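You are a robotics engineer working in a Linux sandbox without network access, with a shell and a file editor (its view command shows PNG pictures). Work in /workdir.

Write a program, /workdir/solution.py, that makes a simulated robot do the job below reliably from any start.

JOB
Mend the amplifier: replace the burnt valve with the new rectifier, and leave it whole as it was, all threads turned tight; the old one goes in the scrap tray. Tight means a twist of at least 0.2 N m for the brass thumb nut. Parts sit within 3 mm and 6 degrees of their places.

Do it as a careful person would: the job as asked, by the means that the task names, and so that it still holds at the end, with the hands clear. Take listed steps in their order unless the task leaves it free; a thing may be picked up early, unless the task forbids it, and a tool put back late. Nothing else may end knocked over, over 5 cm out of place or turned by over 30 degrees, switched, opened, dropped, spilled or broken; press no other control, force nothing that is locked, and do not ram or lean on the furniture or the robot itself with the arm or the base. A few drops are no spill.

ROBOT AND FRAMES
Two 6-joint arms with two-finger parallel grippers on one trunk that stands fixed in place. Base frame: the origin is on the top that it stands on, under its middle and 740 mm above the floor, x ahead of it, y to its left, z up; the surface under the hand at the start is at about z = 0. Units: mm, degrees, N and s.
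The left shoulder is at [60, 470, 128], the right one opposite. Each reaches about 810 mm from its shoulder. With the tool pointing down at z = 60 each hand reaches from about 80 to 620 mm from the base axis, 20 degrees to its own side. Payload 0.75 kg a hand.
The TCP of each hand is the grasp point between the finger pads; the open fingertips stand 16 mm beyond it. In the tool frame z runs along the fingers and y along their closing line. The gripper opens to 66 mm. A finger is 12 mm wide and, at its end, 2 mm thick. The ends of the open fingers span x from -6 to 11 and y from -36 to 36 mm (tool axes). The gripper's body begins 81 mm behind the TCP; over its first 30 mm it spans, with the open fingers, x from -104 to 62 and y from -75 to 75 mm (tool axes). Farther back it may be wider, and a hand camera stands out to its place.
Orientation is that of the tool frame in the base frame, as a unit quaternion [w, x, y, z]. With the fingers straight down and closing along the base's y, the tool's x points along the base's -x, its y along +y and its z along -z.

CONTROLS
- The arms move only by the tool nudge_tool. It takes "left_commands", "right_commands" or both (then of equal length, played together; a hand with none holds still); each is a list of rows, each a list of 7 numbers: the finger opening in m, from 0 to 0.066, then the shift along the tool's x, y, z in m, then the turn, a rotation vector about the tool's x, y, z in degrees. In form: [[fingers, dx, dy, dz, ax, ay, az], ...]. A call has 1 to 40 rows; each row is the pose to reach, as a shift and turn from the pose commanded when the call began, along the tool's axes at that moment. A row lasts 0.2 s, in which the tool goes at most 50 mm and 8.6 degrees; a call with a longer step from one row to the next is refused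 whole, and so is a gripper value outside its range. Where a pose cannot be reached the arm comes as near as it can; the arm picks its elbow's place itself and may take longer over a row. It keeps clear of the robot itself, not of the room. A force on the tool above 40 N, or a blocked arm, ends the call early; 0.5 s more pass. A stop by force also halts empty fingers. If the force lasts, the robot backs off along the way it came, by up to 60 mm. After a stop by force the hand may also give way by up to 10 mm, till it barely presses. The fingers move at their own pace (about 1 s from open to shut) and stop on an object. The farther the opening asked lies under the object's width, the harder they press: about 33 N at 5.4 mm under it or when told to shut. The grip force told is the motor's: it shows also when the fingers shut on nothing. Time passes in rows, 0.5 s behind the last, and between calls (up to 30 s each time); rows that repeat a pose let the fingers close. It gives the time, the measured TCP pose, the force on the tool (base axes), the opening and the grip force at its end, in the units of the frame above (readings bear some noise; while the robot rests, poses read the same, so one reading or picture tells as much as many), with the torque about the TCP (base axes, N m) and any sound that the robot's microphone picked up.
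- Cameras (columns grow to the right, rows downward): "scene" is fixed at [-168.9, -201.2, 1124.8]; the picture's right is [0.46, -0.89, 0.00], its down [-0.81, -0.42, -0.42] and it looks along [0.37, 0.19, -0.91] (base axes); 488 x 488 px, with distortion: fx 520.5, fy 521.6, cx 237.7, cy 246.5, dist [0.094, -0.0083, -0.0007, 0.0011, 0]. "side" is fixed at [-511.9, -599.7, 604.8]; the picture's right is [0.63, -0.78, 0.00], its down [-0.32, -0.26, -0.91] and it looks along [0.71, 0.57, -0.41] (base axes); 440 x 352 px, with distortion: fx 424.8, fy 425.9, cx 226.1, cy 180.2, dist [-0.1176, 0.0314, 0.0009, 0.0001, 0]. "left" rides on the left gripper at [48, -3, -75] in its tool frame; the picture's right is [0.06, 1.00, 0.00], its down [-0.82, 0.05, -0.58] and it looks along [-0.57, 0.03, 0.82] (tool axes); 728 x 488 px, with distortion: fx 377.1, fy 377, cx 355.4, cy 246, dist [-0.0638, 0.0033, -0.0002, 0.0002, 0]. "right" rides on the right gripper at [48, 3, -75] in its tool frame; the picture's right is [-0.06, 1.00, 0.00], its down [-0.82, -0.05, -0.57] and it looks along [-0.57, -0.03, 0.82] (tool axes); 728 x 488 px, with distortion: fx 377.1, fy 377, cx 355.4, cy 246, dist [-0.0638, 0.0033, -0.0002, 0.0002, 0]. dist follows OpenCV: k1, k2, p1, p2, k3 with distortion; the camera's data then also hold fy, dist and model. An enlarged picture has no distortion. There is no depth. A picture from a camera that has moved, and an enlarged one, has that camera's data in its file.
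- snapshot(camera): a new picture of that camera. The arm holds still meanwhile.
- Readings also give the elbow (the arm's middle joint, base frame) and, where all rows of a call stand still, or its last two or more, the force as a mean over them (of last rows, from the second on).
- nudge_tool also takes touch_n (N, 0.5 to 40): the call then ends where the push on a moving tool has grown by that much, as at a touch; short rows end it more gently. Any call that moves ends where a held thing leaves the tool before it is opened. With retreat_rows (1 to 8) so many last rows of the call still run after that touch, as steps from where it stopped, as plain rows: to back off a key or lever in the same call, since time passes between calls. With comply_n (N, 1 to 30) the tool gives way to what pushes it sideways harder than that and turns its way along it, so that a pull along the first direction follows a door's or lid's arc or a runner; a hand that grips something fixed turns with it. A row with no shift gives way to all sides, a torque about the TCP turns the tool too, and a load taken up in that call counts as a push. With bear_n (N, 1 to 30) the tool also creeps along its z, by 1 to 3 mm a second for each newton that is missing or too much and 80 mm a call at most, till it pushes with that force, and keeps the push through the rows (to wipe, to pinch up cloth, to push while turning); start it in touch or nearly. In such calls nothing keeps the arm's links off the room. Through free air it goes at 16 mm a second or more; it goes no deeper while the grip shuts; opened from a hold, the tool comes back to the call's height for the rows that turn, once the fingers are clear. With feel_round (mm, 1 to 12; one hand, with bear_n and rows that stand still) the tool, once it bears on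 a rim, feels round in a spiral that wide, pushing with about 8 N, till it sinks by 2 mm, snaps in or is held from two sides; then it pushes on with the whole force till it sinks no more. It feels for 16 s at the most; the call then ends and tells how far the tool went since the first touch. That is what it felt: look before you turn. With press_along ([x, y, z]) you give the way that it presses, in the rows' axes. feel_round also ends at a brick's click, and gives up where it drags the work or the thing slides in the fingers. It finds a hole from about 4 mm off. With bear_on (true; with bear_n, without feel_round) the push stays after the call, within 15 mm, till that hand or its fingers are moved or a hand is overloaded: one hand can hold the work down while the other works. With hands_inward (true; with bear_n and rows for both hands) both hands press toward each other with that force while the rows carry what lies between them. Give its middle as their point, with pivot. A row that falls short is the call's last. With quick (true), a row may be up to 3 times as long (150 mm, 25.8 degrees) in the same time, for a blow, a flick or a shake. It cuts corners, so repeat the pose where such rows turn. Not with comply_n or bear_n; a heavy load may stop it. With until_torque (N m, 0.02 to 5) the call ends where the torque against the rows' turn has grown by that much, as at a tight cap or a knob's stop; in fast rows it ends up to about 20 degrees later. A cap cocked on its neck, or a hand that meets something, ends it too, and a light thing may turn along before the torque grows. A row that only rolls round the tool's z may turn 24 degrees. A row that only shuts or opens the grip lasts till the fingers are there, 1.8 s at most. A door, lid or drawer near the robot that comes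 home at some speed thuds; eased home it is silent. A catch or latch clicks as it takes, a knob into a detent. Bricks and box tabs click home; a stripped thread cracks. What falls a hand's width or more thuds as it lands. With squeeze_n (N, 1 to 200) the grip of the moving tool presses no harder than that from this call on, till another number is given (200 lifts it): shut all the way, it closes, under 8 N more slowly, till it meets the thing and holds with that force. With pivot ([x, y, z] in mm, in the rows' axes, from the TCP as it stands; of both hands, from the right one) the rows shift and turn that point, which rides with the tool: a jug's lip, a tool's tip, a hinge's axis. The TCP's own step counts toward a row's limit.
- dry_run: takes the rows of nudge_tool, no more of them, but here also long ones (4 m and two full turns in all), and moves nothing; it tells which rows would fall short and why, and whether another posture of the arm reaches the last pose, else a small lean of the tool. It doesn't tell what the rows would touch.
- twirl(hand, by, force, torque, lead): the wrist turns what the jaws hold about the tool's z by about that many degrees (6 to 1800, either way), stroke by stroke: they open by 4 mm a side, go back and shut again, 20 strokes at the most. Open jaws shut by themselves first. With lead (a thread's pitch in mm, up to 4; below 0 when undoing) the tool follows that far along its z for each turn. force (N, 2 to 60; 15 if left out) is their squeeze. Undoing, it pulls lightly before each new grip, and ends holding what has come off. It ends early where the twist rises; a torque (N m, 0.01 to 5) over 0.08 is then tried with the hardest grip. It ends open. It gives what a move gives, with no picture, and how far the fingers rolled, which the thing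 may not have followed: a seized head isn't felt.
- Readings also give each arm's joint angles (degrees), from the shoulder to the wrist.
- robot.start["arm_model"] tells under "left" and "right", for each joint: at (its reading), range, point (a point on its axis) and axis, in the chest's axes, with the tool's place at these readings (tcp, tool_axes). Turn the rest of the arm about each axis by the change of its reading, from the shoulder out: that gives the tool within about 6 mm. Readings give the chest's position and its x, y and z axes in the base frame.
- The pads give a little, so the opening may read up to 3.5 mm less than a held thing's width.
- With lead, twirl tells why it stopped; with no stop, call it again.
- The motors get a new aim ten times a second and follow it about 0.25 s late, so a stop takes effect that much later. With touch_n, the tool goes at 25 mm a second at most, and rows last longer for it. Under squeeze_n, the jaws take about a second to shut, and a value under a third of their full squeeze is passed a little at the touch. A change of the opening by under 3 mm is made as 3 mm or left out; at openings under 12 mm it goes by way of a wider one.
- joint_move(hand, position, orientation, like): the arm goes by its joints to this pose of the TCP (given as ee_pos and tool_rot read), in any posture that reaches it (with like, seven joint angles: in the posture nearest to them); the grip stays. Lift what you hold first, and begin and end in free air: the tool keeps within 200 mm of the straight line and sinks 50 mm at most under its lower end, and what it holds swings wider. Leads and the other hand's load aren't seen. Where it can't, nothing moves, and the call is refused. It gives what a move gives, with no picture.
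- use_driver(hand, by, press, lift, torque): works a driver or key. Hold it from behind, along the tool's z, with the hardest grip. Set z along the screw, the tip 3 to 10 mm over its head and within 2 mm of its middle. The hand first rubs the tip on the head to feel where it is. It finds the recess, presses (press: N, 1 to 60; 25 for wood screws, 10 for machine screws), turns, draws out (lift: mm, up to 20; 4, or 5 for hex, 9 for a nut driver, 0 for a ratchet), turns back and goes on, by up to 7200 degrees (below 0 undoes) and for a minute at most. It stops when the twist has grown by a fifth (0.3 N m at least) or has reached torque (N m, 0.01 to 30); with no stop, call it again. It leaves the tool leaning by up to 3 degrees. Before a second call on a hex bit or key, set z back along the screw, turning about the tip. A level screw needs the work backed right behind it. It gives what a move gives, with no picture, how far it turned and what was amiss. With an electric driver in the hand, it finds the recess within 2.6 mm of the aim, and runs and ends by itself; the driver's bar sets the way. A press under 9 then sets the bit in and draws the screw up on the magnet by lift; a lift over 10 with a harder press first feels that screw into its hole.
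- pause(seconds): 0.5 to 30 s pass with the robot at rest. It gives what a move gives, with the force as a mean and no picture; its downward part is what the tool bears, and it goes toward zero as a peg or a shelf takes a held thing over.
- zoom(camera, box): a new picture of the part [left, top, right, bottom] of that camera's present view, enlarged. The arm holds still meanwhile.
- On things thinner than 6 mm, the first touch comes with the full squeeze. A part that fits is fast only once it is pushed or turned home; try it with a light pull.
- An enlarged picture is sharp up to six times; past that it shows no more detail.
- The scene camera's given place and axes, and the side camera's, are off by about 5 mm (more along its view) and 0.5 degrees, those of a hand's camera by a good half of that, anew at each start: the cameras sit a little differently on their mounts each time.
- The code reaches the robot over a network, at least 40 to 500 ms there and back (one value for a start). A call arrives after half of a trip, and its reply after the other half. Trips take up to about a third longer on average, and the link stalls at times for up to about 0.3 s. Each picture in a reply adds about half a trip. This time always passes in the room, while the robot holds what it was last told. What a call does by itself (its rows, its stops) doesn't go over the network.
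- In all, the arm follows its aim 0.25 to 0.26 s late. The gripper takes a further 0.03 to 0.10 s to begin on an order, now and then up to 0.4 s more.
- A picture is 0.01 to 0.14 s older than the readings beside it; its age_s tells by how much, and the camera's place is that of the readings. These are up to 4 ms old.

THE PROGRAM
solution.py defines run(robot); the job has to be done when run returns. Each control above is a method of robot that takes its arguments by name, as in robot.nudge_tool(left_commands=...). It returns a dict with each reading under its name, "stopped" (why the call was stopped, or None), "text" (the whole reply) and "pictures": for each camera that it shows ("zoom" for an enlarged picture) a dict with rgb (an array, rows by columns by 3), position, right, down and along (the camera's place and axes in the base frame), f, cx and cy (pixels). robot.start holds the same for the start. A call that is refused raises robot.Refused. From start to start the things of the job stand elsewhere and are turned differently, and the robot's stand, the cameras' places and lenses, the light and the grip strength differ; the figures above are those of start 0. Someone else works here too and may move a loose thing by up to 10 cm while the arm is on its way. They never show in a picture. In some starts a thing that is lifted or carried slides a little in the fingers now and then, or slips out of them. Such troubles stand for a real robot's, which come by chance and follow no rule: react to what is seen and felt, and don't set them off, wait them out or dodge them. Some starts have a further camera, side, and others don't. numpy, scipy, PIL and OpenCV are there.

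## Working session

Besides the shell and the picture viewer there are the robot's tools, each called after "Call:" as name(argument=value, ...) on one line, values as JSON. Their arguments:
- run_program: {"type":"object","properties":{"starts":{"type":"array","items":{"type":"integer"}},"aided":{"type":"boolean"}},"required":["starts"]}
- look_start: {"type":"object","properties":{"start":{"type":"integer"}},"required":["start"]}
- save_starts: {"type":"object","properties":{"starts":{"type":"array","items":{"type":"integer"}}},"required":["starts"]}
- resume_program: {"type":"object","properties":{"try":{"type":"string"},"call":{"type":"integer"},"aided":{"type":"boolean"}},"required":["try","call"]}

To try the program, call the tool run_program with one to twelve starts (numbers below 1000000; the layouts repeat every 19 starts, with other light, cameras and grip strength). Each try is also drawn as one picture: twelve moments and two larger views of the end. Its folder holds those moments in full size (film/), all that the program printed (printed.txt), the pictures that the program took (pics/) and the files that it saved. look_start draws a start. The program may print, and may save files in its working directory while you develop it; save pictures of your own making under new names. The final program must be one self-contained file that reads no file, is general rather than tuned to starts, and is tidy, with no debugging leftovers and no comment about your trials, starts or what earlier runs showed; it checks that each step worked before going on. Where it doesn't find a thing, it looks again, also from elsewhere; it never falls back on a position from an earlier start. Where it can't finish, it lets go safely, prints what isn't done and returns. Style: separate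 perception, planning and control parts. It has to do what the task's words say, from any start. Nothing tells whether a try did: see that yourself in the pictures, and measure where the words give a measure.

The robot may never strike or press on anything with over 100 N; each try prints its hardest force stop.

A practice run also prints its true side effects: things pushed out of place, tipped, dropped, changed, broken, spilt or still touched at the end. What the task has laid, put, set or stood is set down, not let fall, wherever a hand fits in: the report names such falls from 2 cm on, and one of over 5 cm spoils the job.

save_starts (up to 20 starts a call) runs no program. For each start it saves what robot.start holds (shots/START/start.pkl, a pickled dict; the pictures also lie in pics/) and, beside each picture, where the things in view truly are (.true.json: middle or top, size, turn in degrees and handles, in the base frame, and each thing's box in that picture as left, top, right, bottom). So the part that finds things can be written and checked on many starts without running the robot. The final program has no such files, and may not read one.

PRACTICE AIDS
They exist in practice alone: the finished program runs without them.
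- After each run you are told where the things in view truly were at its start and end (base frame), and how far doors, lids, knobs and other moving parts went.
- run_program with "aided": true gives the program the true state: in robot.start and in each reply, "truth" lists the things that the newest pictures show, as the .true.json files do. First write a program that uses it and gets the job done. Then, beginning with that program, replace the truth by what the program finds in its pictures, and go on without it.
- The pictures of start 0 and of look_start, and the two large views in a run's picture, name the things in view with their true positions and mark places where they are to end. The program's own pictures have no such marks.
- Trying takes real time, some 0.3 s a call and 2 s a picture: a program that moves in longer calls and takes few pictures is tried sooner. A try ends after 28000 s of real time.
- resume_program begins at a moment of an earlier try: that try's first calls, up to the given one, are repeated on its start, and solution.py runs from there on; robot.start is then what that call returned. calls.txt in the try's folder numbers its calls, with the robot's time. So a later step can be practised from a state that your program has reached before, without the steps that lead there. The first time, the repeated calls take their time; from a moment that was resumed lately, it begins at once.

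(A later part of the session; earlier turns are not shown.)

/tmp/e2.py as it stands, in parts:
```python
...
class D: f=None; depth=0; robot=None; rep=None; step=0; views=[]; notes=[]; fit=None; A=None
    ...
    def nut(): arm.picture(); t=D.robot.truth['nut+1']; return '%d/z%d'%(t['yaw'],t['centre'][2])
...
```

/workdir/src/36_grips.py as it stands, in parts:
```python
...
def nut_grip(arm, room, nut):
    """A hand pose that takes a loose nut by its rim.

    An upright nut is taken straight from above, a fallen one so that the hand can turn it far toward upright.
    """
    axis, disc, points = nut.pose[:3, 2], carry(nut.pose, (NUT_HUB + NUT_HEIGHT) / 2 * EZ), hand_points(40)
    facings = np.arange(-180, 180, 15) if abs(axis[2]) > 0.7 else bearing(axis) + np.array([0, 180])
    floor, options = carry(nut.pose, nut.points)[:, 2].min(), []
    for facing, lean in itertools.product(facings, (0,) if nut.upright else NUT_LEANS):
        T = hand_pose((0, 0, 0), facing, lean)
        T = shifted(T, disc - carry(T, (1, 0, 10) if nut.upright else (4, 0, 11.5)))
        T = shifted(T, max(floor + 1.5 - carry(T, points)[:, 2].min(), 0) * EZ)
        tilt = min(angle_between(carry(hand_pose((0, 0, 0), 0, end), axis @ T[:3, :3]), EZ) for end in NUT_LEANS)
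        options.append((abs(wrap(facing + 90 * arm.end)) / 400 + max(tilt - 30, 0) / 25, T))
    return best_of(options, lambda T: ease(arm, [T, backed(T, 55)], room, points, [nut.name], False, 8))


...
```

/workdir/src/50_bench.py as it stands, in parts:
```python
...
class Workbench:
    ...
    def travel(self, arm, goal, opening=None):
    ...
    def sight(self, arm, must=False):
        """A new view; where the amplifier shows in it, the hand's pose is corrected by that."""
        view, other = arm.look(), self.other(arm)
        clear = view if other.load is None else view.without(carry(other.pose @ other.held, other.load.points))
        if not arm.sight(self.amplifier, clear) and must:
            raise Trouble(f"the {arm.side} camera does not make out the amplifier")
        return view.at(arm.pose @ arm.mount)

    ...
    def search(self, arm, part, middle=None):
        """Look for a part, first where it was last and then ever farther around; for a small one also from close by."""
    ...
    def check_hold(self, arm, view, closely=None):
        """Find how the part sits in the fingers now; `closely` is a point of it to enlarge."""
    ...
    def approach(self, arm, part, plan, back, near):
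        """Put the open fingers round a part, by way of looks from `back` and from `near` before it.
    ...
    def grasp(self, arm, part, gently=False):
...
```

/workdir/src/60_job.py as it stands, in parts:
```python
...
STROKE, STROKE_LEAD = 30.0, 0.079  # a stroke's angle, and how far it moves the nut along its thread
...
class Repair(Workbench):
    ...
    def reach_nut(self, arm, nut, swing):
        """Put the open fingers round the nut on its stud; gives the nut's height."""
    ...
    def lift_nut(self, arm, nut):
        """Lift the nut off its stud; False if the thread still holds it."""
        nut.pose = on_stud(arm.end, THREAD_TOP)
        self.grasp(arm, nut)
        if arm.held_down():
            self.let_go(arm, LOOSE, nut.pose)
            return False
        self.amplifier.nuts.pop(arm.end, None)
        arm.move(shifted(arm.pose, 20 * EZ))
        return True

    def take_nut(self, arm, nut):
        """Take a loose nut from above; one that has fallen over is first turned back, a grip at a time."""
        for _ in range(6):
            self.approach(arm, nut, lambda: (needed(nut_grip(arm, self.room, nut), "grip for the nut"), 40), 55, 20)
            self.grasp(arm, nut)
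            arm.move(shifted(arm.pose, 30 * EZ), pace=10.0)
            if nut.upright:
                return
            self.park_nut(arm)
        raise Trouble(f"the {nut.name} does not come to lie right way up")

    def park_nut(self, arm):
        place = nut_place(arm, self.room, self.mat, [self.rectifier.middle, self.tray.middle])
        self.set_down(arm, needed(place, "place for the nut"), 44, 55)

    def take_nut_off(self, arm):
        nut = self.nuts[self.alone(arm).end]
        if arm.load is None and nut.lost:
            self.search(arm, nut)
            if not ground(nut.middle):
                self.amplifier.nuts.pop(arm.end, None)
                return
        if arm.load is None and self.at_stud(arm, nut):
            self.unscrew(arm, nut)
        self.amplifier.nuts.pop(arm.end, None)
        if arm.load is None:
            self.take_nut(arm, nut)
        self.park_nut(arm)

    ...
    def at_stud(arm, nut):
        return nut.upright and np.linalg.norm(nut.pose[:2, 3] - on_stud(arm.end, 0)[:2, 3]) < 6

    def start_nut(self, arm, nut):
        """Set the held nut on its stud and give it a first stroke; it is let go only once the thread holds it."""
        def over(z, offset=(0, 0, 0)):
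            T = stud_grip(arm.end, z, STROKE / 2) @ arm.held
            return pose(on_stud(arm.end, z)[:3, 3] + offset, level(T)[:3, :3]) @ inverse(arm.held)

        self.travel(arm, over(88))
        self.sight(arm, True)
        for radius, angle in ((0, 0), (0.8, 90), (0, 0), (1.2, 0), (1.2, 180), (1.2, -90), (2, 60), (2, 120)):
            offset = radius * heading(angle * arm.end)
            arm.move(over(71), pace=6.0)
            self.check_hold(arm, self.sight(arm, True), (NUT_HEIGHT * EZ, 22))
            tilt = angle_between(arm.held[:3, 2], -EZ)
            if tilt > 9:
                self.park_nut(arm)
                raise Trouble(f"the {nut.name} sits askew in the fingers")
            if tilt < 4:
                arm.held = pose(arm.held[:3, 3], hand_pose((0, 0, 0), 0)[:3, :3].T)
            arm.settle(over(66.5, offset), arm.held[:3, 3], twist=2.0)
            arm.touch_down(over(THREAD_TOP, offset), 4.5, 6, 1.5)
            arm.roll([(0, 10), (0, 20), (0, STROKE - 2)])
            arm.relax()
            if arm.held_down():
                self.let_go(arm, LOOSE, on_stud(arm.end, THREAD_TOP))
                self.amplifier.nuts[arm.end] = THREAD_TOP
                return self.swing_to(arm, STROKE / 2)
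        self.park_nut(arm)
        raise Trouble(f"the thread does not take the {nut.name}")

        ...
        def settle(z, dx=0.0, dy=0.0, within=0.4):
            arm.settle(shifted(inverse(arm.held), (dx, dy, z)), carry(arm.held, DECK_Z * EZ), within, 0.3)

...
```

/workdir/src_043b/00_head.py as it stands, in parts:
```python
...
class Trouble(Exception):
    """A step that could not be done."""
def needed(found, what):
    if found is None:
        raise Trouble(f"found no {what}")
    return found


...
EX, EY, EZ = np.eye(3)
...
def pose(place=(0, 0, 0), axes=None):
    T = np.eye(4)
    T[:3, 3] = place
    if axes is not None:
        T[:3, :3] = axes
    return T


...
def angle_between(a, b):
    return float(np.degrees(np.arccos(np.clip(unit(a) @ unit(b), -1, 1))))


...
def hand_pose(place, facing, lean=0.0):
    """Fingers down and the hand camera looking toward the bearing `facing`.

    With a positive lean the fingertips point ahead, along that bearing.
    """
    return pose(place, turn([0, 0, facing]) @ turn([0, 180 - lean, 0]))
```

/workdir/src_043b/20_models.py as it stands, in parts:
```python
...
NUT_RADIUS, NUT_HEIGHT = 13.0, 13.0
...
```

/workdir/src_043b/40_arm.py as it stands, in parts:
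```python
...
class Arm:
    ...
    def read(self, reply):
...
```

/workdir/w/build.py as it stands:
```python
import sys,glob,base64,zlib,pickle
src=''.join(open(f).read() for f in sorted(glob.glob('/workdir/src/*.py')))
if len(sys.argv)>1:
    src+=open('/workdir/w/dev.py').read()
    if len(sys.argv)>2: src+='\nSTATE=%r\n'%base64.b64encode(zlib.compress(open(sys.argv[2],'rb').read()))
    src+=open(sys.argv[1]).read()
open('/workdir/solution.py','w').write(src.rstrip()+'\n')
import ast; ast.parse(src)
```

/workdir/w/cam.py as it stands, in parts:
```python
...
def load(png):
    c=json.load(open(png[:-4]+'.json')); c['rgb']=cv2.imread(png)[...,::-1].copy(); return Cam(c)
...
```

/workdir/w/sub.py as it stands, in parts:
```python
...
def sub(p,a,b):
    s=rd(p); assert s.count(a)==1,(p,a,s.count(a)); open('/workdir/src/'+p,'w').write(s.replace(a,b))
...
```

```bash
cd /workdir && export OMP_NUM_THREADS=1 && cat > /tmp/ed.py <<'E'
exec(open('/workdir/w/sub.py').read())
sub('36_grips.py','(1, 0, 10) if nut.upright','(0.5, 0, 10) if nut.upright')
sub('60_job.py','''            self.approach(arm, nut, lambda: (needed(nut_grip(arm, self.room, nut), "grip for the nut"), 40), 55, 20)
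            self.grasp(arm, nut)
''','''            grip = self.approach(arm, nut, lambda: (
                needed(nut_grip(arm, self.room, nut), "grip for the nut"), 40), 55, 20)
            if nut.upright:
                arm.settle(grip, within=1.0, twist=3.0)
            self.grasp(arm, nut)
''')
sub('60_job.py','''    def start_nut(self, arm, nut):
''','''    def check_nut_hold(self, arm):
        """See that the nut sits straight in the fingers, and so near their axis that they clear the cage."""
        self.check_hold(arm, self.sight(arm, True), (NUT_HEIGHT * EZ, 22))
        tilt = angle_between(arm.held[:3, 2], -EZ)
        if tilt > 9 or not -4.5 < arm.held[0, 3] < 2.8:
            raise Trouble(f"the {arm.load.name} sits askew in the fingers")
        if tilt < 4:
            arm.held = pose(arm.held[:3, 3], hand_pose((0, 0, 0), 0)[:3, :3].T)

    def start_nut(self, arm, nut):
''')
sub('60_job.py','''        self.travel(arm, over(88))
        self.sight(arm, True)
''','''        self.travel(arm, over(88))
        self.check_nut_hold(arm)
''')
sub('60_job.py','''            self.check_hold(arm, self.sight(arm, True), (NUT_HEIGHT * EZ, 22))
            tilt = angle_between(arm.held[:3, 2], -EZ)
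            if tilt > 9:
                self.park_nut(arm)
                raise Trouble(f"the {nut.name} sits askew in the fingers")
            if tilt < 4:
                arm.held = pose(arm.held[:3, 3], hand_pose((0, 0, 0), 0)[:3, :3].T)
''','''            self.check_nut_hold(arm)
''')
sub('60_job.py','''        self.park_nut(arm)
        raise Trouble(f"the thread does not take the {nut.name}")''','''        raise Trouble(f"the thread does not take the {nut.name}")''')
sub('60_job.py','''        if arm.load is None and nut.lost:
            self.search(arm, nut)
        if arm.load is None and self.at_stud(arm, nut):
            self.amplifier.nuts[arm.end] = self.reach_nut(arm, nut, STROKE / 2)
        else:
            self.amplifier.nuts.pop(arm.end, None)
            if arm.load is None:
                self.take_nut(arm, nut)
            self.start_nut(arm, nut)
''','''        self.amplifier.nuts.pop(arm.end, None)
        if arm.load is not None:
            self.park_nut(arm)  # after a mishap it is gripped anew
        if nut.lost:
            self.search(arm, nut)
        if self.at_stud(arm, nut):
            self.amplifier.nuts[arm.end] = nut.pose[2, 3]
            self.reach_nut(arm, nut, STROKE / 2)
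        else:
            self.take_nut(arm, nut)
            self.start_nut(arm, nut)
''')
E
python3 /tmp/ed.py; python3 w/lint.py | grep -v "unused local\|undefined [ybf]"; awk 'length>120' src/*; cat src/00_head.py; sed -n '1,/^def fit_edges/p' src/10_vision.py
```

```text
attrs never defined set()
"""Replace the burnt rectifier valve of an amplifier with two soft, loosely calibrated arms.

Units are mm, degrees, N and N m.  Poses are 4 x 4 matrices.  Unless said otherwise they
are given in the bench frame: it is fixed to the amplifier, with its origin on the mat
under the middle socket, x toward the transformers, y along the valves and z up.
"""
import contextlib
import copy
import itertools

import cv2
import numpy as np
from scipy.spatial.transform import Rotation


class Trouble(Exception):
    """A step that could not be done."""


def needed(found, what):
    if found is None:
        raise Trouble(f"found no {what}")
    return found


# ======================================================================================
# Geometry
# ======================================================================================

EX, EY, EZ = np.eye(3)


def unit(v):
    v = np.asarray(v, float)
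    return v / (np.linalg.norm(v, axis=-1, keepdims=True) + 1e-12)


def turn(vector):
    """The rotation matrix of a rotation vector."""
    return cv2.Rodrigues(np.radians(np.asarray(vector, float)))[0]


def turn_vector(matrix):
    return np.degrees(Rotation.from_matrix(matrix).as_rotvec())


def pose(place=(0, 0, 0), axes=None):
    T = np.eye(4)
    T[:3, 3] = place
    if axes is not None:
        T[:3, :3] = axes
    return T


def step(x):
    """The pose of a shift and a rotation vector."""
    return pose(x[:3], turn(x[3:6]))


def step_of(T):
    return np.r_[T[:3, 3], turn_vector(T[:3, :3])]


def inverse(T):
    return pose(-T[:3, :3].T @ T[:3, 3], T[:3, :3].T)


def carry(T, points):
    return np.asarray(points, float) @ T[:3, :3].T + T[:3, 3]


def shifted(T, by):
    return pose(by) @ T


def spin(angle):
    return pose(axes=turn([0, 0, angle]))


def difference(goal, now):
    """Shift and turn from one pose to another, along the axes they are given in."""
    return np.r_[goal[:3, 3] - now[:3, 3], turn_vector(goal[:3, :3] @ now[:3, :3].T)]


def blend(a, b, share):
    d = difference(b, a) * share
    return pose(a[:3, 3] + d[:3], turn(d[3:]) @ a[:3, :3])


def heading(angle):
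    return np.array([np.cos(np.radians(angle)), np.sin(np.radians(angle)), 0.0])


def bearing(v):
    return float(np.degrees(np.arctan2(v[1], v[0])))


def wrap(angle, period=360.0):
    return (angle + period / 2) % period - period / 2


def angle_between(a, b):
    return float(np.degrees(np.arccos(np.clip(unit(a) @ unit(b), -1, 1))))


def angle_about(axis, a, b):
    """The turn about an axis that takes the direction a nearest to b."""
    return float(np.degrees(np.arctan2(axis @ np.cross(a, b), a @ b - (a @ axis) * (b @ axis))))


def level(T):
    """The pose stood upright."""
    return pose(T[:3, 3]) @ spin(bearing(T[:3, 0]))


def box_points(box, spacing=20.0):
    """Points all over the faces of a box."""
    ticks = [np.linspace(a, b, int(np.ceil((b - a) / spacing)) + 1) for a, b in zip(*box)]
    points = np.stack(np.meshgrid(*ticks, indexing="ij"), -1).reshape(-1, 3)
    return points[((points == box[0]) | (points == box[1])).any(1)]


def disc_points(radius, count=12):
    """Points on the rim of a level disc, half way in, and in its middle."""
    rim = np.array([heading(a) for a in np.arange(count) * 360.0 / count]) * radius
    return np.vstack([rim, rim / 2, np.zeros(3)])


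def grid_points(middle, reach, spacing):
    """Points of a grid on the mat within `reach` of a point, the nearest first."""
    ticks = np.arange(-(reach // spacing), reach // spacing + 1) * spacing
    points = sorted(((x, y, 0.0) for x in ticks for y in ticks if np.hypot(x, y) <= reach), key=np.linalg.norm)
    return np.array(points) + [middle[0], middle[1], 0]


def hand_pose(place, facing, lean=0.0):
    """Fingers down and the hand camera looking toward the bearing `facing`.

    With a positive lean the fingertips point ahead, along that bearing.
    """
    return pose(place, turn([0, 0, facing]) @ turn([0, 180 - lean, 0]))


# ======================================================================================
# Perception: cameras and the fit of edge models to pictures
# ======================================================================================

class View:
    """A picture with its lens and its camera's pose; `blind` masks what hides the scene."""

    def __init__(self, picture):
        self.image = np.asarray(picture["rgb"], np.float32)
        self.height, self.width = self.image.shape[:2]
        u, _, v = np.linalg.svd(np.array([picture[k] for k in ("right", "down", "along")], float).T)
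        self.pose = pose(picture["position"], u @ v)
        self.focal = np.array([picture["f"], picture.get("fy") or picture["f"]], float)
        self.centre = np.array([picture["cx"], picture["cy"]], float)
        dist = picture.get("dist")
        self.dist = np.zeros(5) if dist is None else np.asarray(dist, float)
        self.blind = np.zeros((self.height, self.width), bool)

    @property
    def eye(self):
        return self.pose[:3, 3]

    def at(self, new_pose):
        view = copy.copy(self)
        view.pose = new_pose
        return view

    def unmasked(self):
        view = copy.copy(self)
        view.blind = np.zeros_like(self.blind)
        return view

    def balanced(self, gains):
        """The view with its red, green and blue scaled; what is glaring white stays so."""
        view = copy.copy(self)
        view.image = np.minimum(self.image * (gains + (1 - gains) * (self.image / 255) ** 8), 255).astype(np.float32)
        return view

    def depth(self, points):
        return (np.asarray(points, float) - self.eye) @ self.pose[:3, 2]

    def pixels(self, points):
        d = (np.asarray(points, float) - self.eye) @ self.pose[:3, :3]
        z = np.maximum(d[..., 2], 1.0)
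        x, y = d[..., 0] / z, d[..., 1] / z
        k1, k2, p1, p2 = self.dist[:4]
        r2 = np.minimum(x * x + y * y, 2.0)
        gain = 1 + k1 * r2 + k2 * r2 * r2
        bent = np.stack([x * gain + 2 * p1 * x * y + p2 * (r2 + 2 * x * x),
                         y * gain + 2 * p2 * x * y + p1 * (r2 + 2 * y * y)], -1)
        return bent * self.focal + self.centre

    def rays(self, pixels):
        flat = (np.asarray(pixels, float) - self.centre) / self.focal
        flat = cv2.undistortPoints(flat.reshape(-1, 1, 2), np.eye(3), self.dist).reshape(flat.shape)
        return unit(np.concatenate([flat, np.ones(flat.shape[:-1] + (1,))], -1) @ self.pose[:3, :3].T)

    def on_level(self, pixels, z):
        """Where the rays of these pixels meet the level z."""
        rays = self.rays(pixels)
        return self.eye + rays * ((z - self.eye[2]) / np.minimum(rays[..., 2], -1e-3))[..., None]

    def shows(self, points, margin=4):
        u = self.pixels(points)
        inside = ((u[..., 0] > margin) & (u[..., 0] < self.width - 1 - margin) & (u[..., 1] > margin)
                  & (u[..., 1] < self.height - 1 - margin) & (self.depth(points) > 20))
        column = np.clip(u[..., 0], 0, self.width - 1).astype(int)
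        row = np.clip(u[..., 1], 0, self.height - 1).astype(int)
        return inside & ~self.blind[row, column]

    def outline(self, points, grow=0):
        """A mask of the convex hull of these points in the picture."""
        mask = np.zeros((self.height, self.width), np.uint8)
        hull = cv2.convexHull(np.clip(self.pixels(points), -2e4, 2e4).astype(np.int32))
        cv2.fillConvexPoly(mask, hull, 1)
        if grow:
            cv2.polylines(mask, [hull], True, 1, 2 * int(grow) + 1)
        return mask > 0

    def without(self, points, grow=4):
        """The view with the convex hull of these points masked."""
        view = copy.copy(self)
        view.blind = self.blind | self.outline(points, grow)
        return view

    def colours(self, points):
        return sample(self.image, self.pixels(points))

    def mask(self, *colours):
        """The pixels that have one of these colours: ranges of hue, saturation and value."""
        hue, saturation, value = cv2.split(cv2.cvtColor(cv2.blur(self.image, (3, 3)) / 255, cv2.COLOR_RGB2HSV))
        mask = np.zeros(hue.shape, bool)
        for (h0, h1), (s0, s1), (v0, v1) in colours:
            mask |= (((hue - h0) % 360 <= h1 - h0) & (saturation >= s0) & (saturation <= s1)
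                     & (value >= v0) & (value <= v1))
        return mask & ~self.blind

    def painted(self, *colours):
        """The view in black and grey: grey where it has one of these colours."""
        view = copy.copy(self)
        view.image = cv2.blur(np.dstack([self.mask(*colours).astype(np.float32) * 200] * 3), (3, 3))
        return view

    def patches(self, colours, z, areas):
        """The middles, on the level z, of the patches of these colours whose size in mm2 is within `areas`."""
        mask = cv2.morphologyEx(self.mask(*colours).astype(np.uint8), cv2.MORPH_CLOSE, np.ones((5, 5), np.uint8))
        _, _, stats, middles = cv2.connectedComponentsWithStats(mask)
        if len(middles) < 2:
            return []
        points = self.on_level(middles[1:], z)
        sizes = stats[1:, cv2.CC_STAT_AREA] * (self.depth(points) / self.focal[0]) ** 2
        return list(points[(sizes > areas[0]) & (sizes < areas[1]) & (self.depth(points) < 620)])


def sample(image, pixels):
    flat = np.asarray(pixels, np.float32).reshape(-1, 2)
    count = len(flat)
    flat = np.vstack([flat, np.zeros((-count % 1024, 2), np.float32)]).reshape(-1, 1024, 2)
    values = cv2.remap(image, flat, None, cv2.INTER_LINEAR, borderMode=cv2.BORDER_REPLICATE)
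    return values.reshape((-1,) + image.shape[2:])[:count].reshape(np.shape(pixels)[:-1] + image.shape[2:])


# An edge model is an array with a row for each sample: its point, the edge's direction, the
# outward normal and a polarity (1: darker inside, -1: lighter inside, 0: either).

def edge_rows(points, along, outward, polarity):
    points = np.asarray(points, float)
    return np.c_[points, np.broadcast_to(along, points.shape), np.broadcast_to(outward, points.shape),
                 np.full(len(points), float(polarity))]


def line_edges(a, b, outward, polarity, count):
    a, b = np.asarray(a, float), np.asarray(b, float)
    shares = (np.arange(count)[:, None] + 0.5) / count
    return edge_rows(a + shares * (b - a), unit(b - a), outward, polarity)


def ring_edges(centre, radius, polarity=0, count=24):
    out = np.array([heading(a) for a in np.arange(count) * 360.0 / count])
    return edge_rows(np.asarray(centre, float) + radius * out, np.cross(EZ, out), out, polarity)


def flank_edges(centre, radius, z0, z1, eye, polarity=0, count=8):
    """The two outlines of an upright cylinder."""
    centre = np.array([centre[0], centre[1], 0.0])
    toward = (eye - centre) * [1, 1, 0]
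    spread = np.degrees(np.arccos(min(radius / (np.linalg.norm(toward) + 1e-9), 1.0)))
    rows = []
    for sign in (-1, 1):
        out = heading(bearing(toward) + sign * spread)
        foot = centre + radius * out
        rows.append(line_edges(foot + z0 * EZ, foot + z1 * EZ, out, polarity, count))
    return np.vstack(rows)


def box_edges(box, eye, polarity=0, rounding=0.0, spacing=4.0, creases=False):
    """The outline of a box as seen from `eye`, and its near edges if `creases`."""
    corners = np.array(box, float)
    rows = [np.zeros((0, 10))]
    for axis in range(3):
        a, b = [i for i in range(3) if i != axis]
        length = corners[1, axis] - corners[0, axis] - 2 * rounding - 2
        count = int(length / spacing)
        for side_a, side_b in ((0, 0), (0, 1), (1, 0), (1, 1)):
            na, nb = np.eye(3)[a] * (2 * side_a - 1), np.eye(3)[b] * (2 * side_b - 1)
            start = np.zeros(3)
            start[[axis, a, b]] = corners[0, axis] + rounding + 1, corners[side_a, a], corners[side_b, b]
            facing = int((eye - start) @ na > 0) + int((eye - start) @ nb > 0)
            if count < 1 or facing == 0 or (facing == 2 and not creases):
                continue
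            out = unit(na + nb if facing == 2 else np.cross(np.eye(3)[axis], eye - start))
            out *= np.sign(out @ (na + nb))
            if nb[2] >= 0:
                start += rounding * (out - na - nb)
            rows.append(line_edges(start, start + length * np.eye(3)[axis], out, polarity * (facing == 1), count))
    return np.vstack(rows)


def behind(points, eye, boxes, margin=0.8):
    """Which points are hidden from the eye by one of the boxes."""
    hidden = np.zeros(len(points), bool)
    sight = eye - points
    sight = np.where(abs(sight) < 1e-9, 1e-9, sight)
    for low, high in boxes:
        t0, t1 = (np.add(low, margin) - points) / sight, (np.subtract(high, margin) - points) / sight
        enter, leave = np.minimum(t0, t1).max(1), np.maximum(t0, t1).min(1)
        hidden |= (enter < leave) & (leave > 0) & (enter < 1)
    return hidden


def edge_normals(view, rows):
    """The pixels of edge samples, and their outward normals in the picture."""
    pixels = view.pixels(rows[:, :3])
    along = unit(view.pixels(rows[:, :3] + 0.1 * rows[:, 3:6]) - pixels)
    normals = np.c_[along[:, 1], -along[:, 0]]
    outward = view.pixels(rows[:, :3] + 0.1 * rows[:, 6:9]) - pixels
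    return pixels, normals * np.where((outward * normals).sum(1) < 0, -1, 1)[:, None]


def seen_edges(view, model, T):
    """The samples of a model at pose T that a view shows, with their pixels and normals."""
    local = view.at(inverse(T) @ view.pose)
    rows, boxes = model(local.eye)
    rows = rows[local.shows(rows[:, :3]) & ~behind(rows[:, :3], local.eye, boxes)]
    return (rows,) + edge_normals(local, rows)


def nearest_edges(image, pixels, normals, polarity, reach):
    """How far along each normal the likeliest edge lies, and a weight for its contrast."""
    offsets = np.arange(-reach - 1, reach + 1.01)
    along = np.c_[-normals[:, 1], normals[:, 0]]
    line = pixels[:, None] + offsets[None, :, None] * normals[:, None]
    profile = sum(sample(image, line + k * along[:, None]) for k in (-1.5, 0, 1.5)) / 3
    slope, offsets = (profile[:, 2:] - profile[:, :-2]) / 2, offsets[1:-1]
    size = np.where(polarity[:, None] * slope.mean(2) < 0, 0, np.sqrt((slope ** 2).mean(2)))
    contrast = size / np.sqrt(profile[:, 1:-1].mean(2) + 12)
    peak = np.zeros(size.shape, bool)
    peak[:, 1:-1] = (size[:, 1:-1] >= size[:, :-2]) & (size[:, 1:-1] > size[:, 2:])
    merit = peak * np.minimum(contrast, 1 + 0.2 * contrast) * np.exp(-0.5 * (offsets / (0.8 * reach)) ** 2)
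    n, i = np.arange(len(pixels)), merit.argmax(1).clip(1, len(offsets) - 2)
    before, top, after = size[n, i - 1], size[n, i], size[n, i + 1]
    fine = np.clip(0.5 * (before - after) / np.minimum(before - 2 * top + after, -1e-6), -0.5, 0.5)
    return offsets[i] + fine, peak[n, i] * np.clip((contrast[n, i] - 0.15) / 0.4, 0, 1)


class Fit:
    """Parameters that lay a model on pictures; `support` is the share of samples, glare aside, on an edge."""

    def __init__(self, x, cov, support=0.0, count=0):
        self.x, self.cov, self.support, self.count = x, cov, support, count

    def good(self, support=0.55, count=25):
        return self.support >= support and self.count >= count


def fit_edges(views, model, place, spread, reaches, start=None):
```

```bash
cd /workdir
python3 w/build.py w/e.py
```

```text
(no output)
```

Call:
run_program(starts=[97,106,108,109,110,111,113,114,115,116,117,118], aided=true)

```text
start 97: the program ran to its end; ended at 1671 s after 746 calls; force stops 0; side effects: none; picture: runs/047_start97/film.png
truly, at the start (base frame, mm): valve cage middle [115.0, 10.0, 103.0], turned -90.0 degrees; output valve middle [115.0, 56.0, 99.0], turned -90.0 degrees; rectifier middle [100.0, 218.0, 14.0], turned 23.0 degrees; brass thumb nut middle [115.0, 122.0, 60.0], turned -90.0 degrees; brass thumb nut middle [115.0, -102.0, 60.0], turned -90.0 degrees; burnt valve middle [115.0, 10.0, 99.0], turned -90.0 degrees; amp scrap top [215.0, -270.0, 4.0], turned -90.0 degrees; scrap tray middle [215.0, -270.0, 15.0], turned -90.0 degrees; leaflet middle [396.0, 244.0, 133.0], turned -86.0 degrees; amplifier chassis middle [155.0, 10.0, 56.0], turned -90.0 degrees; valve socket carton middle [465.0, -450.0, 40.0], turned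 -94.0 degrees; valve stand middle [185.0, 240.0, 9.0], turned -90.0 degrees
truly, at the end (base frame, mm): valve cage middle [114.0, 10.0, 103.0], turned -90.0 degrees; output valve middle [115.0, 56.0, 99.0], turned -90.0 degrees; rectifier middle [115.0, 10.0, 99.0], turned -90.0 degrees; brass thumb nut middle [115.0, 122.0, 59.0], turned -54.0 degrees; brass thumb nut middle [115.0, -102.0, 59.0], turned -86.0 degrees; burnt valve middle [214.0, -262.0, 18.0], turned 176.0 degrees; amp scrap top [215.0, -270.0, 4.0], turned -90.0 degrees; leaflet middle [396.0, 244.0, 133.0], turned -86.0 degrees; scrap tray middle [215.0, -270.0, 15.0], turned -90.0 degrees; valve socket carton middle [465.0, -450.0, 40.0], turned -94.0 degrees; valve stand middle [185.0, 240.0, 9.0], turned -90.0 degrees
ALL STEPS DONE
calls 746 pics 102 clock 1671.1

start 106: the program ran to its end; ended at 1560 s after 812 calls; force stops 0; side effects: none; picture: runs/047_start106/film.png
truly, at the start (base frame, mm): valve cage middle [115.0, 60.0, 103.0], turned -90.0 degrees; output valve middle [115.0, 106.0, 99.0], turned -90.0 degrees; output valve middle [115.0, 14.0, 99.0], turned -90.0 degrees; rectifier middle [98.0, 314.0, 14.0], turned -5.0 degrees; brass thumb nut middle [115.0, 172.0, 60.0], turned -90.0 degrees; brass thumb nut middle [115.0, -52.0, 60.0], turned -90.0 degrees; burnt valve middle [115.0, 60.0, 99.0], turned -90.0 degrees; amp scrap top [215.0, -220.0, 4.0], turned -90.0 degrees; amplifier chassis middle [155.0, 60.0, 56.0], turned -90.0 degrees; valve stand middle [185.0, 290.0, 9.0], turned -90.0 degrees; leaflet middle [405.0, 438.0, 133.0], turned -92.0 degrees; scrap tray middle [215.0, -220.0, 15.0], turned -90.0 degrees
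truly, at the end (base frame, mm): valve cage middle [114.0, 61.0, 103.0], turned -90.0 degrees; output valve middle [115.0, 106.0, 99.0], turned -90.0 degrees; output valve middle [115.0, 14.0, 99.0], turned -90.0 degrees; rectifier middle [115.0, 60.0, 99.0], turned -90.0 degrees; brass thumb nut middle [115.0, 172.0, 59.0], turned -37.0 degrees; brass thumb nut middle [115.0, -52.0, 59.0], turned -53.0 degrees; burnt valve middle [219.0, -220.0, 18.0], turned -5.0 degrees; amp scrap top [215.0, -220.0, 4.0], turned -90.0 degrees; leaflet middle [405.0, 438.0, 133.0], turned -92.0 degrees; valve stand middle [185.0, 290.0, 9.0], turned -90.0 degrees; valve socket carton middle [465.0, -400.0, 40.0], turned -94.0 degrees; scrap tray middle [215.0, -220.0, 15.0], turned -90.0 degrees
ALL STEPS DONE
calls 812 pics 118 clock 1559.7

start 108: the program ran to its end; ended at 1558 s after 708 calls; force stops 0; side effects: none; picture: runs/047_start108/film.png
truly, at the start (base frame, mm): valve cage middle [115.0, 60.0, 103.0], turned -90.0 degrees; output valve middle [115.0, 14.0, 99.0], turned -90.0 degrees; rectifier middle [87.0, 309.0, 14.0], turned -47.0 degrees; brass thumb nut middle [115.0, 172.0, 60.0], turned -90.0 degrees; brass thumb nut middle [115.0, -52.0, 60.0], turned -90.0 degrees; burnt valve middle [115.0, 60.0, 99.0], turned -90.0 degrees; amp scrap top [215.0, -220.0, 4.0], turned -90.0 degrees; leaflet middle [395.0, 290.0, 133.0], turned -91.0 degrees; valve socket carton middle [465.0, -400.0, 40.0], turned -94.0 degrees; amplifier chassis middle [155.0, 60.0, 56.0], turned -90.0 degrees; valve stand middle [185.0, 290.0, 9.0], turned -90.0 degrees; scrap tray middle [215.0, -220.0, 15.0], turned -90.0 degrees; packing slip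 carton middle [460.0, -730.0, 25.0], turned -86.0 degrees
truly, at the end (base frame, mm): valve cage middle [114.0, 61.0, 103.0], turned -90.0 degrees; output valve middle [115.0, 106.0, 99.0], turned -90.0 degrees; output valve middle [115.0, 14.0, 99.0], turned -90.0 degrees; rectifier middle [115.0, 60.0, 99.0], turned -90.0 degrees; brass thumb nut middle [115.0, 172.0, 59.0], turned 7.0 degrees; brass thumb nut middle [115.0, -52.0, 59.0], turned -40.0 degrees; burnt valve middle [213.0, -219.0, 18.0], turned -2.0 degrees; amp scrap top [215.0, -220.0, 4.0], turned -90.0 degrees; leaflet middle [395.0, 290.0, 133.0], turned -91.0 degrees; valve stand middle [185.0, 290.0, 9.0], turned -90.0 degrees; valve socket carton middle [465.0, -400.0, 40.0], turned -94.0 degrees; scrap tray middle [215.0, -220.0, 15.0], turned -90.0 degrees
ALL STEPS DONE
calls 708 pics 107 clock 1558.1

start 109: the program ran to its end; ended at 317 s after 86 calls; force stops 0; side effects: none; picture: runs/047_start109/film.png
truly, at the start (base frame, mm): valve cage middle [115.0, 10.0, 103.0], turned -90.0 degrees; output valve middle [115.0, 56.0, 99.0], turned -90.0 degrees; output valve middle [115.0, -36.0, 99.0], turned -90.0 degrees; rectifier middle [215.0, 190.0, 15.0], turned 95.0 degrees; brass thumb nut middle [115.0, 122.0, 60.0], turned -90.0 degrees; brass thumb nut middle [115.0, -102.0, 60.0], turned -90.0 degrees; burnt valve middle [115.0, 10.0, 99.0], turned -90.0 degrees; amp scrap top [215.0, -270.0, 4.0], turned -90.0 degrees; leaflet middle [395.0, 260.0, 133.0], turned -93.0 degrees; scrap tray middle [215.0, -270.0, 15.0], turned -90.0 degrees; amplifier chassis middle [155.0, 10.0, 56.0], turned -90.0 degrees; valve stand middle [185.0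, 240.0, 9.0], turned -90.0 degrees; valve socket carton middle [465.0, -450.0, 40.0], turned -94.0 degrees
truly, at the end (base frame, mm): valve cage middle [115.0, 10.0, 103.0], turned -90.0 degrees; output valve middle [115.0, 56.0, 99.0], turned -90.0 degrees; output valve middle [115.0, -36.0, 99.0], turned -90.0 degrees; rectifier middle [215.0, 190.0, 15.0], turned 95.0 degrees; brass thumb nut middle [93.0, 138.0, 58.0], turned 5.0 degrees; brass thumb nut middle [115.0, -102.0, 60.0], turned -90.0 degrees; burnt valve middle [115.0, 10.0, 99.0], turned -90.0 degrees; amp scrap top [215.0, -270.0, 4.0], turned -90.0 degrees; leaflet middle [395.0, 260.0, 133.0], turned -93.0 degrees; scrap tray middle [215.0, -270.0, 15.0], turned -90.0 degrees; valve socket carton middle [465.0, -450.0, 40.0], turned -94.0 degrees; valve stand middle [185.0, 240.0, 9.0], turned -90.0 degrees
57: the left thumb nut has slipped out of the fingers @take_nut_off>park_nut>set_down>travel>follow>send>command
63: found no grip for the nut @take_nut_off>take_nut>approach>needed
69: found no grip for the nut @take_nut_off>take_nut>approach>needed
75: found no grip for the nut @take_nut_off>take_nut>approach>needed
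81: found no grip for the nut @take_nut_off>take_nut>approach>needed
STOPPED in take the left thumb nut off : found no grip for the nut
calls 86 pics 18 clock 316.9

start 110: the program ran to its end; ended at 1152 s after 476 calls; force stops 0; side effects: none; picture: runs/047_start110/film.png
truly, at the start (base frame, mm): valve cage middle [215.0, 60.0, 103.0], turned -90.0 degrees; output valve middle [215.0, 106.0, 99.0], turned -90.0 degrees; output valve middle [215.0, 14.0, 99.0], turned -90.0 degrees; rectifier middle [163.0, 347.0, 14.0], turned -49.0 degrees; brass thumb nut middle [215.0, 172.0, 60.0], turned -90.0 degrees; brass thumb nut middle [215.0, -52.0, 60.0], turned -90.0 degrees; burnt valve middle [215.0, 60.0, 99.0], turned -90.0 degrees; amp scrap top [315.0, -220.0, 4.0], turned -90.0 degrees; amplifier chassis middle [255.0, 60.0, 56.0], turned -90.0 degrees; valve stand middle [285.0, 290.0, 9.0], turned -90.0 degrees; scrap tray middle [315.0, -220.0, 15.0], turned -90.0 degrees; leaflet middle [502.0, 389.0, 133.0], turned -96.0 degrees
truly, at the end (base frame, mm): valve cage middle [215.0, 61.0, 103.0], turned -90.0 degrees; output valve middle [215.0, 106.0, 99.0], turned -90.0 degrees; output valve middle [215.0, 14.0, 99.0], turned -90.0 degrees; rectifier middle [215.0, 60.0, 99.0], turned -90.0 degrees; brass thumb nut middle [91.0, 197.0, 7.0], turned -49.0 degrees; brass thumb nut middle [153.0, -196.0, 7.0], turned -9.0 degrees; burnt valve middle [313.0, -217.0, 18.0], turned -177.0 degrees; amp scrap top [315.0, -220.0, 4.0], turned -90.0 degrees; valve stand middle [285.0, 290.0, 9.0], turned -90.0 degrees; leaflet middle [502.0, 389.0, 133.0], turned -96.0 degrees; scrap tray middle [315.0, -220.0, 15.0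], turned -90.0 degrees
427: the right thumb nut has slipped out of the fingers @put_nut_on>start_nut>travel>follow>send>command
441: found no grip for the nut @put_nut_on>take_nut>approach>needed
459: found no grip for the nut @put_nut_on>take_nut>approach>needed
466: found no grip for the nut @put_nut_on>take_nut>approach>needed
471: found no grip for the nut @put_nut_on>take_nut>approach>needed
STOPPED in screw the right thumb nut tight : found no grip for the nut
calls 476 pics 90 clock 1151.4

start 111: the program ran to its end; ended at 1612 s after 800 calls; force stops 0; side effects: none; picture: runs/047_start111/film.png
truly, at the start (base frame, mm): valve cage middle [115.0, 60.0, 103.0], turned -90.0 degrees; rectifier middle [246.0, 369.0, 14.0], turned -169.0 degrees; brass thumb nut middle [115.0, 172.0, 60.0], turned -90.0 degrees; brass thumb nut middle [115.0, -52.0, 60.0], turned -90.0 degrees; amp scrap top [215.0, -220.0, 4.0], turned -90.0 degrees; leaflet middle [411.0, 299.0, 133.0], turned -86.0 degrees; amplifier chassis middle [155.0, 60.0, 56.0], turned -90.0 degrees; valve stand middle [185.0, 290.0, 9.0], turned -90.0 degrees; scrap tray middle [215.0, -220.0, 15.0], turned -90.0 degrees
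truly, at the end (base frame, mm): valve cage middle [115.0, 61.0, 103.0], turned -90.0 degrees; rectifier middle [115.0, 60.0, 99.0], turned -90.0 degrees; brass thumb nut middle [115.0, 172.0, 59.0], turned -33.0 degrees; brass thumb nut middle [115.0, -52.0, 59.0], turned -36.0 degrees; burnt valve middle [214.0, -217.0, 18.0], turned -5.0 degrees; amp scrap top [215.0, -220.0, 4.0], turned -90.0 degrees; leaflet middle [411.0, 299.0, 133.0], turned -86.0 degrees; valve stand middle [185.0, 290.0, 9.0], turned -90.0 degrees; valve socket carton middle [465.0, -400.0, 40.0], turned -94.0 degrees; scrap tray middle [215.0, -220.0, 15.0], turned -90.0 degrees
ALL STEPS DONE
calls 800 pics 120 clock 1611.7

start 113: the program ran to its end; ended at 1737 s after 764 calls; force stops 0; side effects: none; picture: runs/047_start113/film.png
truly, at the start (base frame, mm): valve cage middle [115.0, 60.0, 103.0], turned -90.0 degrees; output valve middle [115.0, 106.0, 99.0], turned -90.0 degrees; output valve middle [115.0, 14.0, 99.0], turned -90.0 degrees; rectifier middle [99.0, 238.0, 14.0], turned 92.0 degrees; brass thumb nut middle [115.0, 172.0, 60.0], turned -90.0 degrees; brass thumb nut middle [115.0, -52.0, 60.0], turned -90.0 degrees; burnt valve middle [115.0, 60.0, 99.0], turned -90.0 degrees; amp scrap top [215.0, -220.0, 4.0], turned -90.0 degrees; leaflet middle [378.0, 237.0, 133.0], turned -88.0 degrees; amplifier chassis middle [155.0, 60.0, 56.0], turned -90.0 degrees; scrap tray middle [215.0, -220.0, 15.0], turned -90.0 degrees; valve stand middle [185.0, 290.0, 9.0], turned -90.0 degrees
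truly, at the end (base frame, mm): valve cage middle [114.0, 61.0, 103.0], turned -90.0 degrees; output valve middle [115.0, 106.0, 99.0], turned -90.0 degrees; output valve middle [115.0, 14.0, 99.0], turned -90.0 degrees; rectifier middle [115.0, 60.0, 99.0], turned -90.0 degrees; brass thumb nut middle [115.0, 172.0, 59.0], turned -30.0 degrees; brass thumb nut middle [115.0, -52.0, 59.0], turned -80.0 degrees; burnt valve middle [217.0, -219.0, 18.0], turned -4.0 degrees; amp scrap top [215.0, -220.0, 4.0], turned -90.0 degrees; leaflet middle [378.0, 237.0, 133.0], turned -88.0 degrees; valve stand middle [185.0, 290.0, 9.0], turned -90.0 degrees; valve socket carton middle [465.0, -400.0, 40.0], turned -94.0 degrees; scrap tray middle [215.0, -220.0, 15.0], turned -90.0 degrees
ALL STEPS DONE
calls 764 pics 112 clock 1736.7

start 114: the program ran to its end; ended at 1474 s after 626 calls; force stops 0; side effects: none; picture: runs/047_start114/film.png
truly, at the start (base frame, mm): valve cage middle [165.0, -40.0, 103.0], turned -90.0 degrees; output valve middle [165.0, 6.0, 99.0], turned -90.0 degrees; output valve middle [165.0, -86.0, 99.0], turned -90.0 degrees; rectifier middle [88.0, 211.0, 14.0], turned -136.0 degrees; brass thumb nut middle [165.0, 72.0, 60.0], turned -90.0 degrees; brass thumb nut middle [165.0, -152.0, 60.0], turned -90.0 degrees; burnt valve middle [165.0, -40.0, 99.0], turned -90.0 degrees; amp scrap top [265.0, -320.0, 4.0], turned -90.0 degrees; scrap tray middle [265.0, -320.0, 15.0], turned -90.0 degrees; valve socket carton middle [515.0, -500.0, 40.0], turned -94.0 degrees; leaflet middle [402.0, 215.0, 133.0], turned -90.0 degrees; mixed part carton middle [505.0, 760.0, 50.0], turned -93.0 degrees; valve stand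 middle [235.0, 190.0, 9.0], turned -90.0 degrees
truly, at the end (base frame, mm): valve cage middle [165.0, -39.0, 103.0], turned -90.0 degrees; output valve middle [165.0, 6.0, 99.0], turned -90.0 degrees; output valve middle [165.0, -86.0, 99.0], turned -90.0 degrees; rectifier middle [165.0, -40.0, 99.0], turned -90.0 degrees; brass thumb nut middle [165.0, 72.0, 59.0], turned 24.0 degrees; brass thumb nut middle [165.0, -152.0, 59.0], turned -20.0 degrees; burnt valve middle [268.0, -318.0, 18.0], turned -6.0 degrees; amp scrap top [265.0, -320.0, 4.0], turned -90.0 degrees; scrap tray middle [265.0, -320.0, 15.0], turned -90.0 degrees; leaflet middle [402.0, 215.0, 133.0], turned -90.0 degrees; valve stand middle [235.0, 190.0, 9.0], turned -90.0 degrees; valve socket carton middle [515.0, -500.0, 40.0], turned -94.0 degrees
143: something lies where the valve cage was to go @take_cage_off>set_down
ALL STEPS DONE
calls 626 pics 116 clock 1474.0

start 115: the program ran to its end; ended at 1709 s after 786 calls; force stops 0; side effects: none; picture: runs/047_start115/film.png
truly, at the start (base frame, mm): valve cage middle [115.0, 60.0, 103.0], turned -90.0 degrees; output valve middle [115.0, 14.0, 99.0], turned -90.0 degrees; rectifier middle [-26.0, 171.0, 14.0], turned 85.0 degrees; brass thumb nut middle [115.0, 172.0, 60.0], turned -90.0 degrees; brass thumb nut middle [115.0, -52.0, 60.0], turned -90.0 degrees; burnt valve middle [115.0, 60.0, 99.0], turned -90.0 degrees; amp scrap top [215.0, -220.0, 4.0], turned -90.0 degrees; leaflet middle [367.0, 413.0, 133.0], turned -87.0 degrees; valve stand middle [185.0, 290.0, 9.0], turned -90.0 degrees; amplifier chassis middle [155.0, 60.0, 56.0], turned -90.0 degrees; scrap tray middle [215.0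, -220.0, 15.0], turned -90.0 degrees
truly, at the end (base frame, mm): valve cage middle [116.0, 61.0, 103.0], turned -90.0 degrees; output valve middle [115.0, 14.0, 99.0], turned -90.0 degrees; rectifier middle [115.0, 60.0, 99.0], turned -90.0 degrees; brass thumb nut middle [115.0, 172.0, 59.0], turned 8.0 degrees; brass thumb nut middle [115.0, -52.0, 59.0], turned -56.0 degrees; burnt valve middle [217.0, -220.0, 18.0], turned -5.0 degrees; amp scrap top [215.0, -220.0, 4.0], turned -90.0 degrees; leaflet middle [367.0, 413.0, 133.0], turned -87.0 degrees; valve stand middle [185.0, 290.0, 9.0], turned -90.0 degrees; valve socket carton middle [465.0, -400.0, 40.0], turned -94.0 degrees; scrap tray middle [215.0, -220.0, 15.0], turned -90.0 degrees
ALL STEPS DONE
calls 786 pics 120 clock 1708.7

start 116: the program ran to its end; ended at 1499 s after 697 calls; force stops 0; side effects: none; picture: runs/047_start116/film.png
truly, at the start (base frame, mm): valve cage middle [115.0, 10.0, 103.0], turned -90.0 degrees; output valve middle [115.0, 56.0, 99.0], turned -90.0 degrees; rectifier middle [100.0, 218.0, 14.0], turned 23.0 degrees; brass thumb nut middle [115.0, 122.0, 60.0], turned -90.0 degrees; brass thumb nut middle [115.0, -102.0, 60.0], turned -90.0 degrees; burnt valve middle [115.0, 10.0, 99.0], turned -90.0 degrees; amp scrap top [215.0, -270.0, 4.0], turned -90.0 degrees; amplifier chassis middle [155.0, 10.0, 56.0], turned -90.0 degrees; leaflet middle [396.0, 244.0, 133.0], turned -86.0 degrees; scrap tray middle [215.0, -270.0, 15.0], turned -90.0 degrees; valve stand middle [185.0, 240.0, 9.0], turned -90.0 degrees; valve socket carton middle [465.0, -450.0, 40.0], turned -94.0 degrees
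truly, at the end (base frame, mm): valve cage middle [116.0, 11.0, 103.0], turned -90.0 degrees; output valve middle [115.0, 56.0, 99.0], turned -90.0 degrees; output valve middle [115.0, -36.0, 99.0], turned -90.0 degrees; rectifier middle [115.0, 10.0, 99.0], turned -90.0 degrees; brass thumb nut middle [115.0, 122.0, 59.0], turned -30.0 degrees; brass thumb nut middle [115.0, -102.0, 59.0], turned 17.0 degrees; burnt valve middle [215.0, -264.0, 18.0], turned 177.0 degrees; amp scrap top [215.0, -270.0, 4.0], turned -90.0 degrees; leaflet middle [396.0, 244.0, 133.0], turned -86.0 degrees; scrap tray middle [215.0, -270.0, 15.0], turned -90.0 degrees; valve socket carton middle [465.0, -450.0, 40.0], turned -94.0 degrees; valve stand middle [185.0, 240.0, 9.0], turned -90.0 degrees
ALL STEPS DONE
calls 697 pics 107 clock 1499.4

start 117: the program ran to its end; ended at 1669 s after 815 calls; force stops 0; side effects: none; picture: runs/047_start117/film.png
truly, at the start (base frame, mm): valve cage middle [165.0, 60.0, 103.0], turned -90.0 degrees; output valve middle [165.0, 106.0, 99.0], turned -90.0 degrees; output valve middle [165.0, 14.0, 99.0], turned -90.0 degrees; rectifier middle [235.0, 391.0, 14.0], turned -64.0 degrees; brass thumb nut middle [165.0, 172.0, 60.0], turned -90.0 degrees; brass thumb nut middle [165.0, -52.0, 60.0], turned -90.0 degrees; burnt valve middle [165.0, 60.0, 99.0], turned -90.0 degrees; amp scrap top [265.0, -220.0, 4.0], turned -90.0 degrees; amplifier chassis middle [205.0, 60.0, 56.0], turned -90.0 degrees; scrap tray middle [265.0, -220.0, 15.0], turned -90.0 degrees; valve stand middle [235.0, 290.0, 9.0], turned -90.0 degrees; leaflet middle [449.0, 383.0, 133.0], turned -99.0 degrees
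truly, at the end (base frame, mm): valve cage middle [164.0, 60.0, 103.0], turned -90.0 degrees; output valve middle [165.0, 106.0, 99.0], turned -90.0 degrees; output valve middle [165.0, 14.0, 99.0], turned -90.0 degrees; rectifier middle [165.0, 61.0, 99.0], turned -90.0 degrees; brass thumb nut middle [165.0, 172.0, 59.0], turned 16.0 degrees; brass thumb nut middle [165.0, -52.0, 59.0], turned -38.0 degrees; burnt valve middle [264.0, -221.0, 18.0], turned -6.0 degrees; amp scrap top [265.0, -220.0, 4.0], turned -90.0 degrees; leaflet middle [449.0, 383.0, 133.0], turned -99.0 degrees; valve stand middle [235.0, 290.0, 9.0], turned -90.0 degrees; scrap tray middle [265.0, -220.0, 15.0], turned -90.0 degrees; valve socket carton middle [515.0, -400.0, 40.0], turned -94.0 degrees
139: the valve cage has slipped out of the fingers @take_cage_off>lift_cage>move>follow>send>command
351: the cage sinks in the fingers @put_cage_on
ALL STEPS DONE
calls 815 pics 124 clock 1668.6

start 118: the program ran to its end; ended at 1669 s after 650 calls; force stops 0; side effects: none; picture: runs/047_start118/film.png
truly, at the start (base frame, mm): valve cage middle [115.0, -40.0, 103.0], turned -90.0 degrees; output valve middle [115.0, 6.0, 99.0], turned -90.0 degrees; output valve middle [115.0, -86.0, 99.0], turned -90.0 degrees; rectifier middle [203.0, 299.0, 14.0], turned 16.0 degrees; brass thumb nut middle [115.0, 72.0, 60.0], turned -90.0 degrees; brass thumb nut middle [115.0, -152.0, 60.0], turned -90.0 degrees; burnt valve middle [115.0, -40.0, 99.0], turned -90.0 degrees; amp scrap top [215.0, -320.0, 4.0], turned -90.0 degrees; leaflet middle [409.0, 341.0, 133.0], turned -88.0 degrees; valve socket carton middle [465.0, -500.0, 40.0], turned -94.0 degrees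; scrap tray middle [215.0, -320.0, 15.0], turned -90.0 degrees; mixed part carton middle [455.0, 760.0, 50.0], turned -93.0 degrees
truly, at the end (base frame, mm): valve cage middle [115.0, -39.0, 103.0], turned -90.0 degrees; output valve middle [115.0, 6.0, 99.0], turned -90.0 degrees; output valve middle [115.0, -86.0, 99.0], turned -90.0 degrees; rectifier middle [115.0, -40.0, 99.0], turned -90.0 degrees; brass thumb nut middle [115.0, 72.0, 59.0], turned 5.0 degrees; brass thumb nut middle [115.0, -152.0, 59.0], turned -19.0 degrees; burnt valve middle [217.0, -314.0, 18.0], turned 178.0 degrees; amp scrap top [215.0, -320.0, 4.0], turned -90.0 degrees; leaflet middle [409.0, 341.0, 133.0], turned -88.0 degrees; scrap tray middle [215.0, -320.0, 15.0], turned -90.0 degrees; valve socket carton middle [465.0, -500.0, 40.0], turned -94.0 degrees; valve stand middle [185.0, 190.0, 9.0], turned -90.0 degrees
ALL STEPS DONE
calls 650 pics 105 clock 1668.8
```

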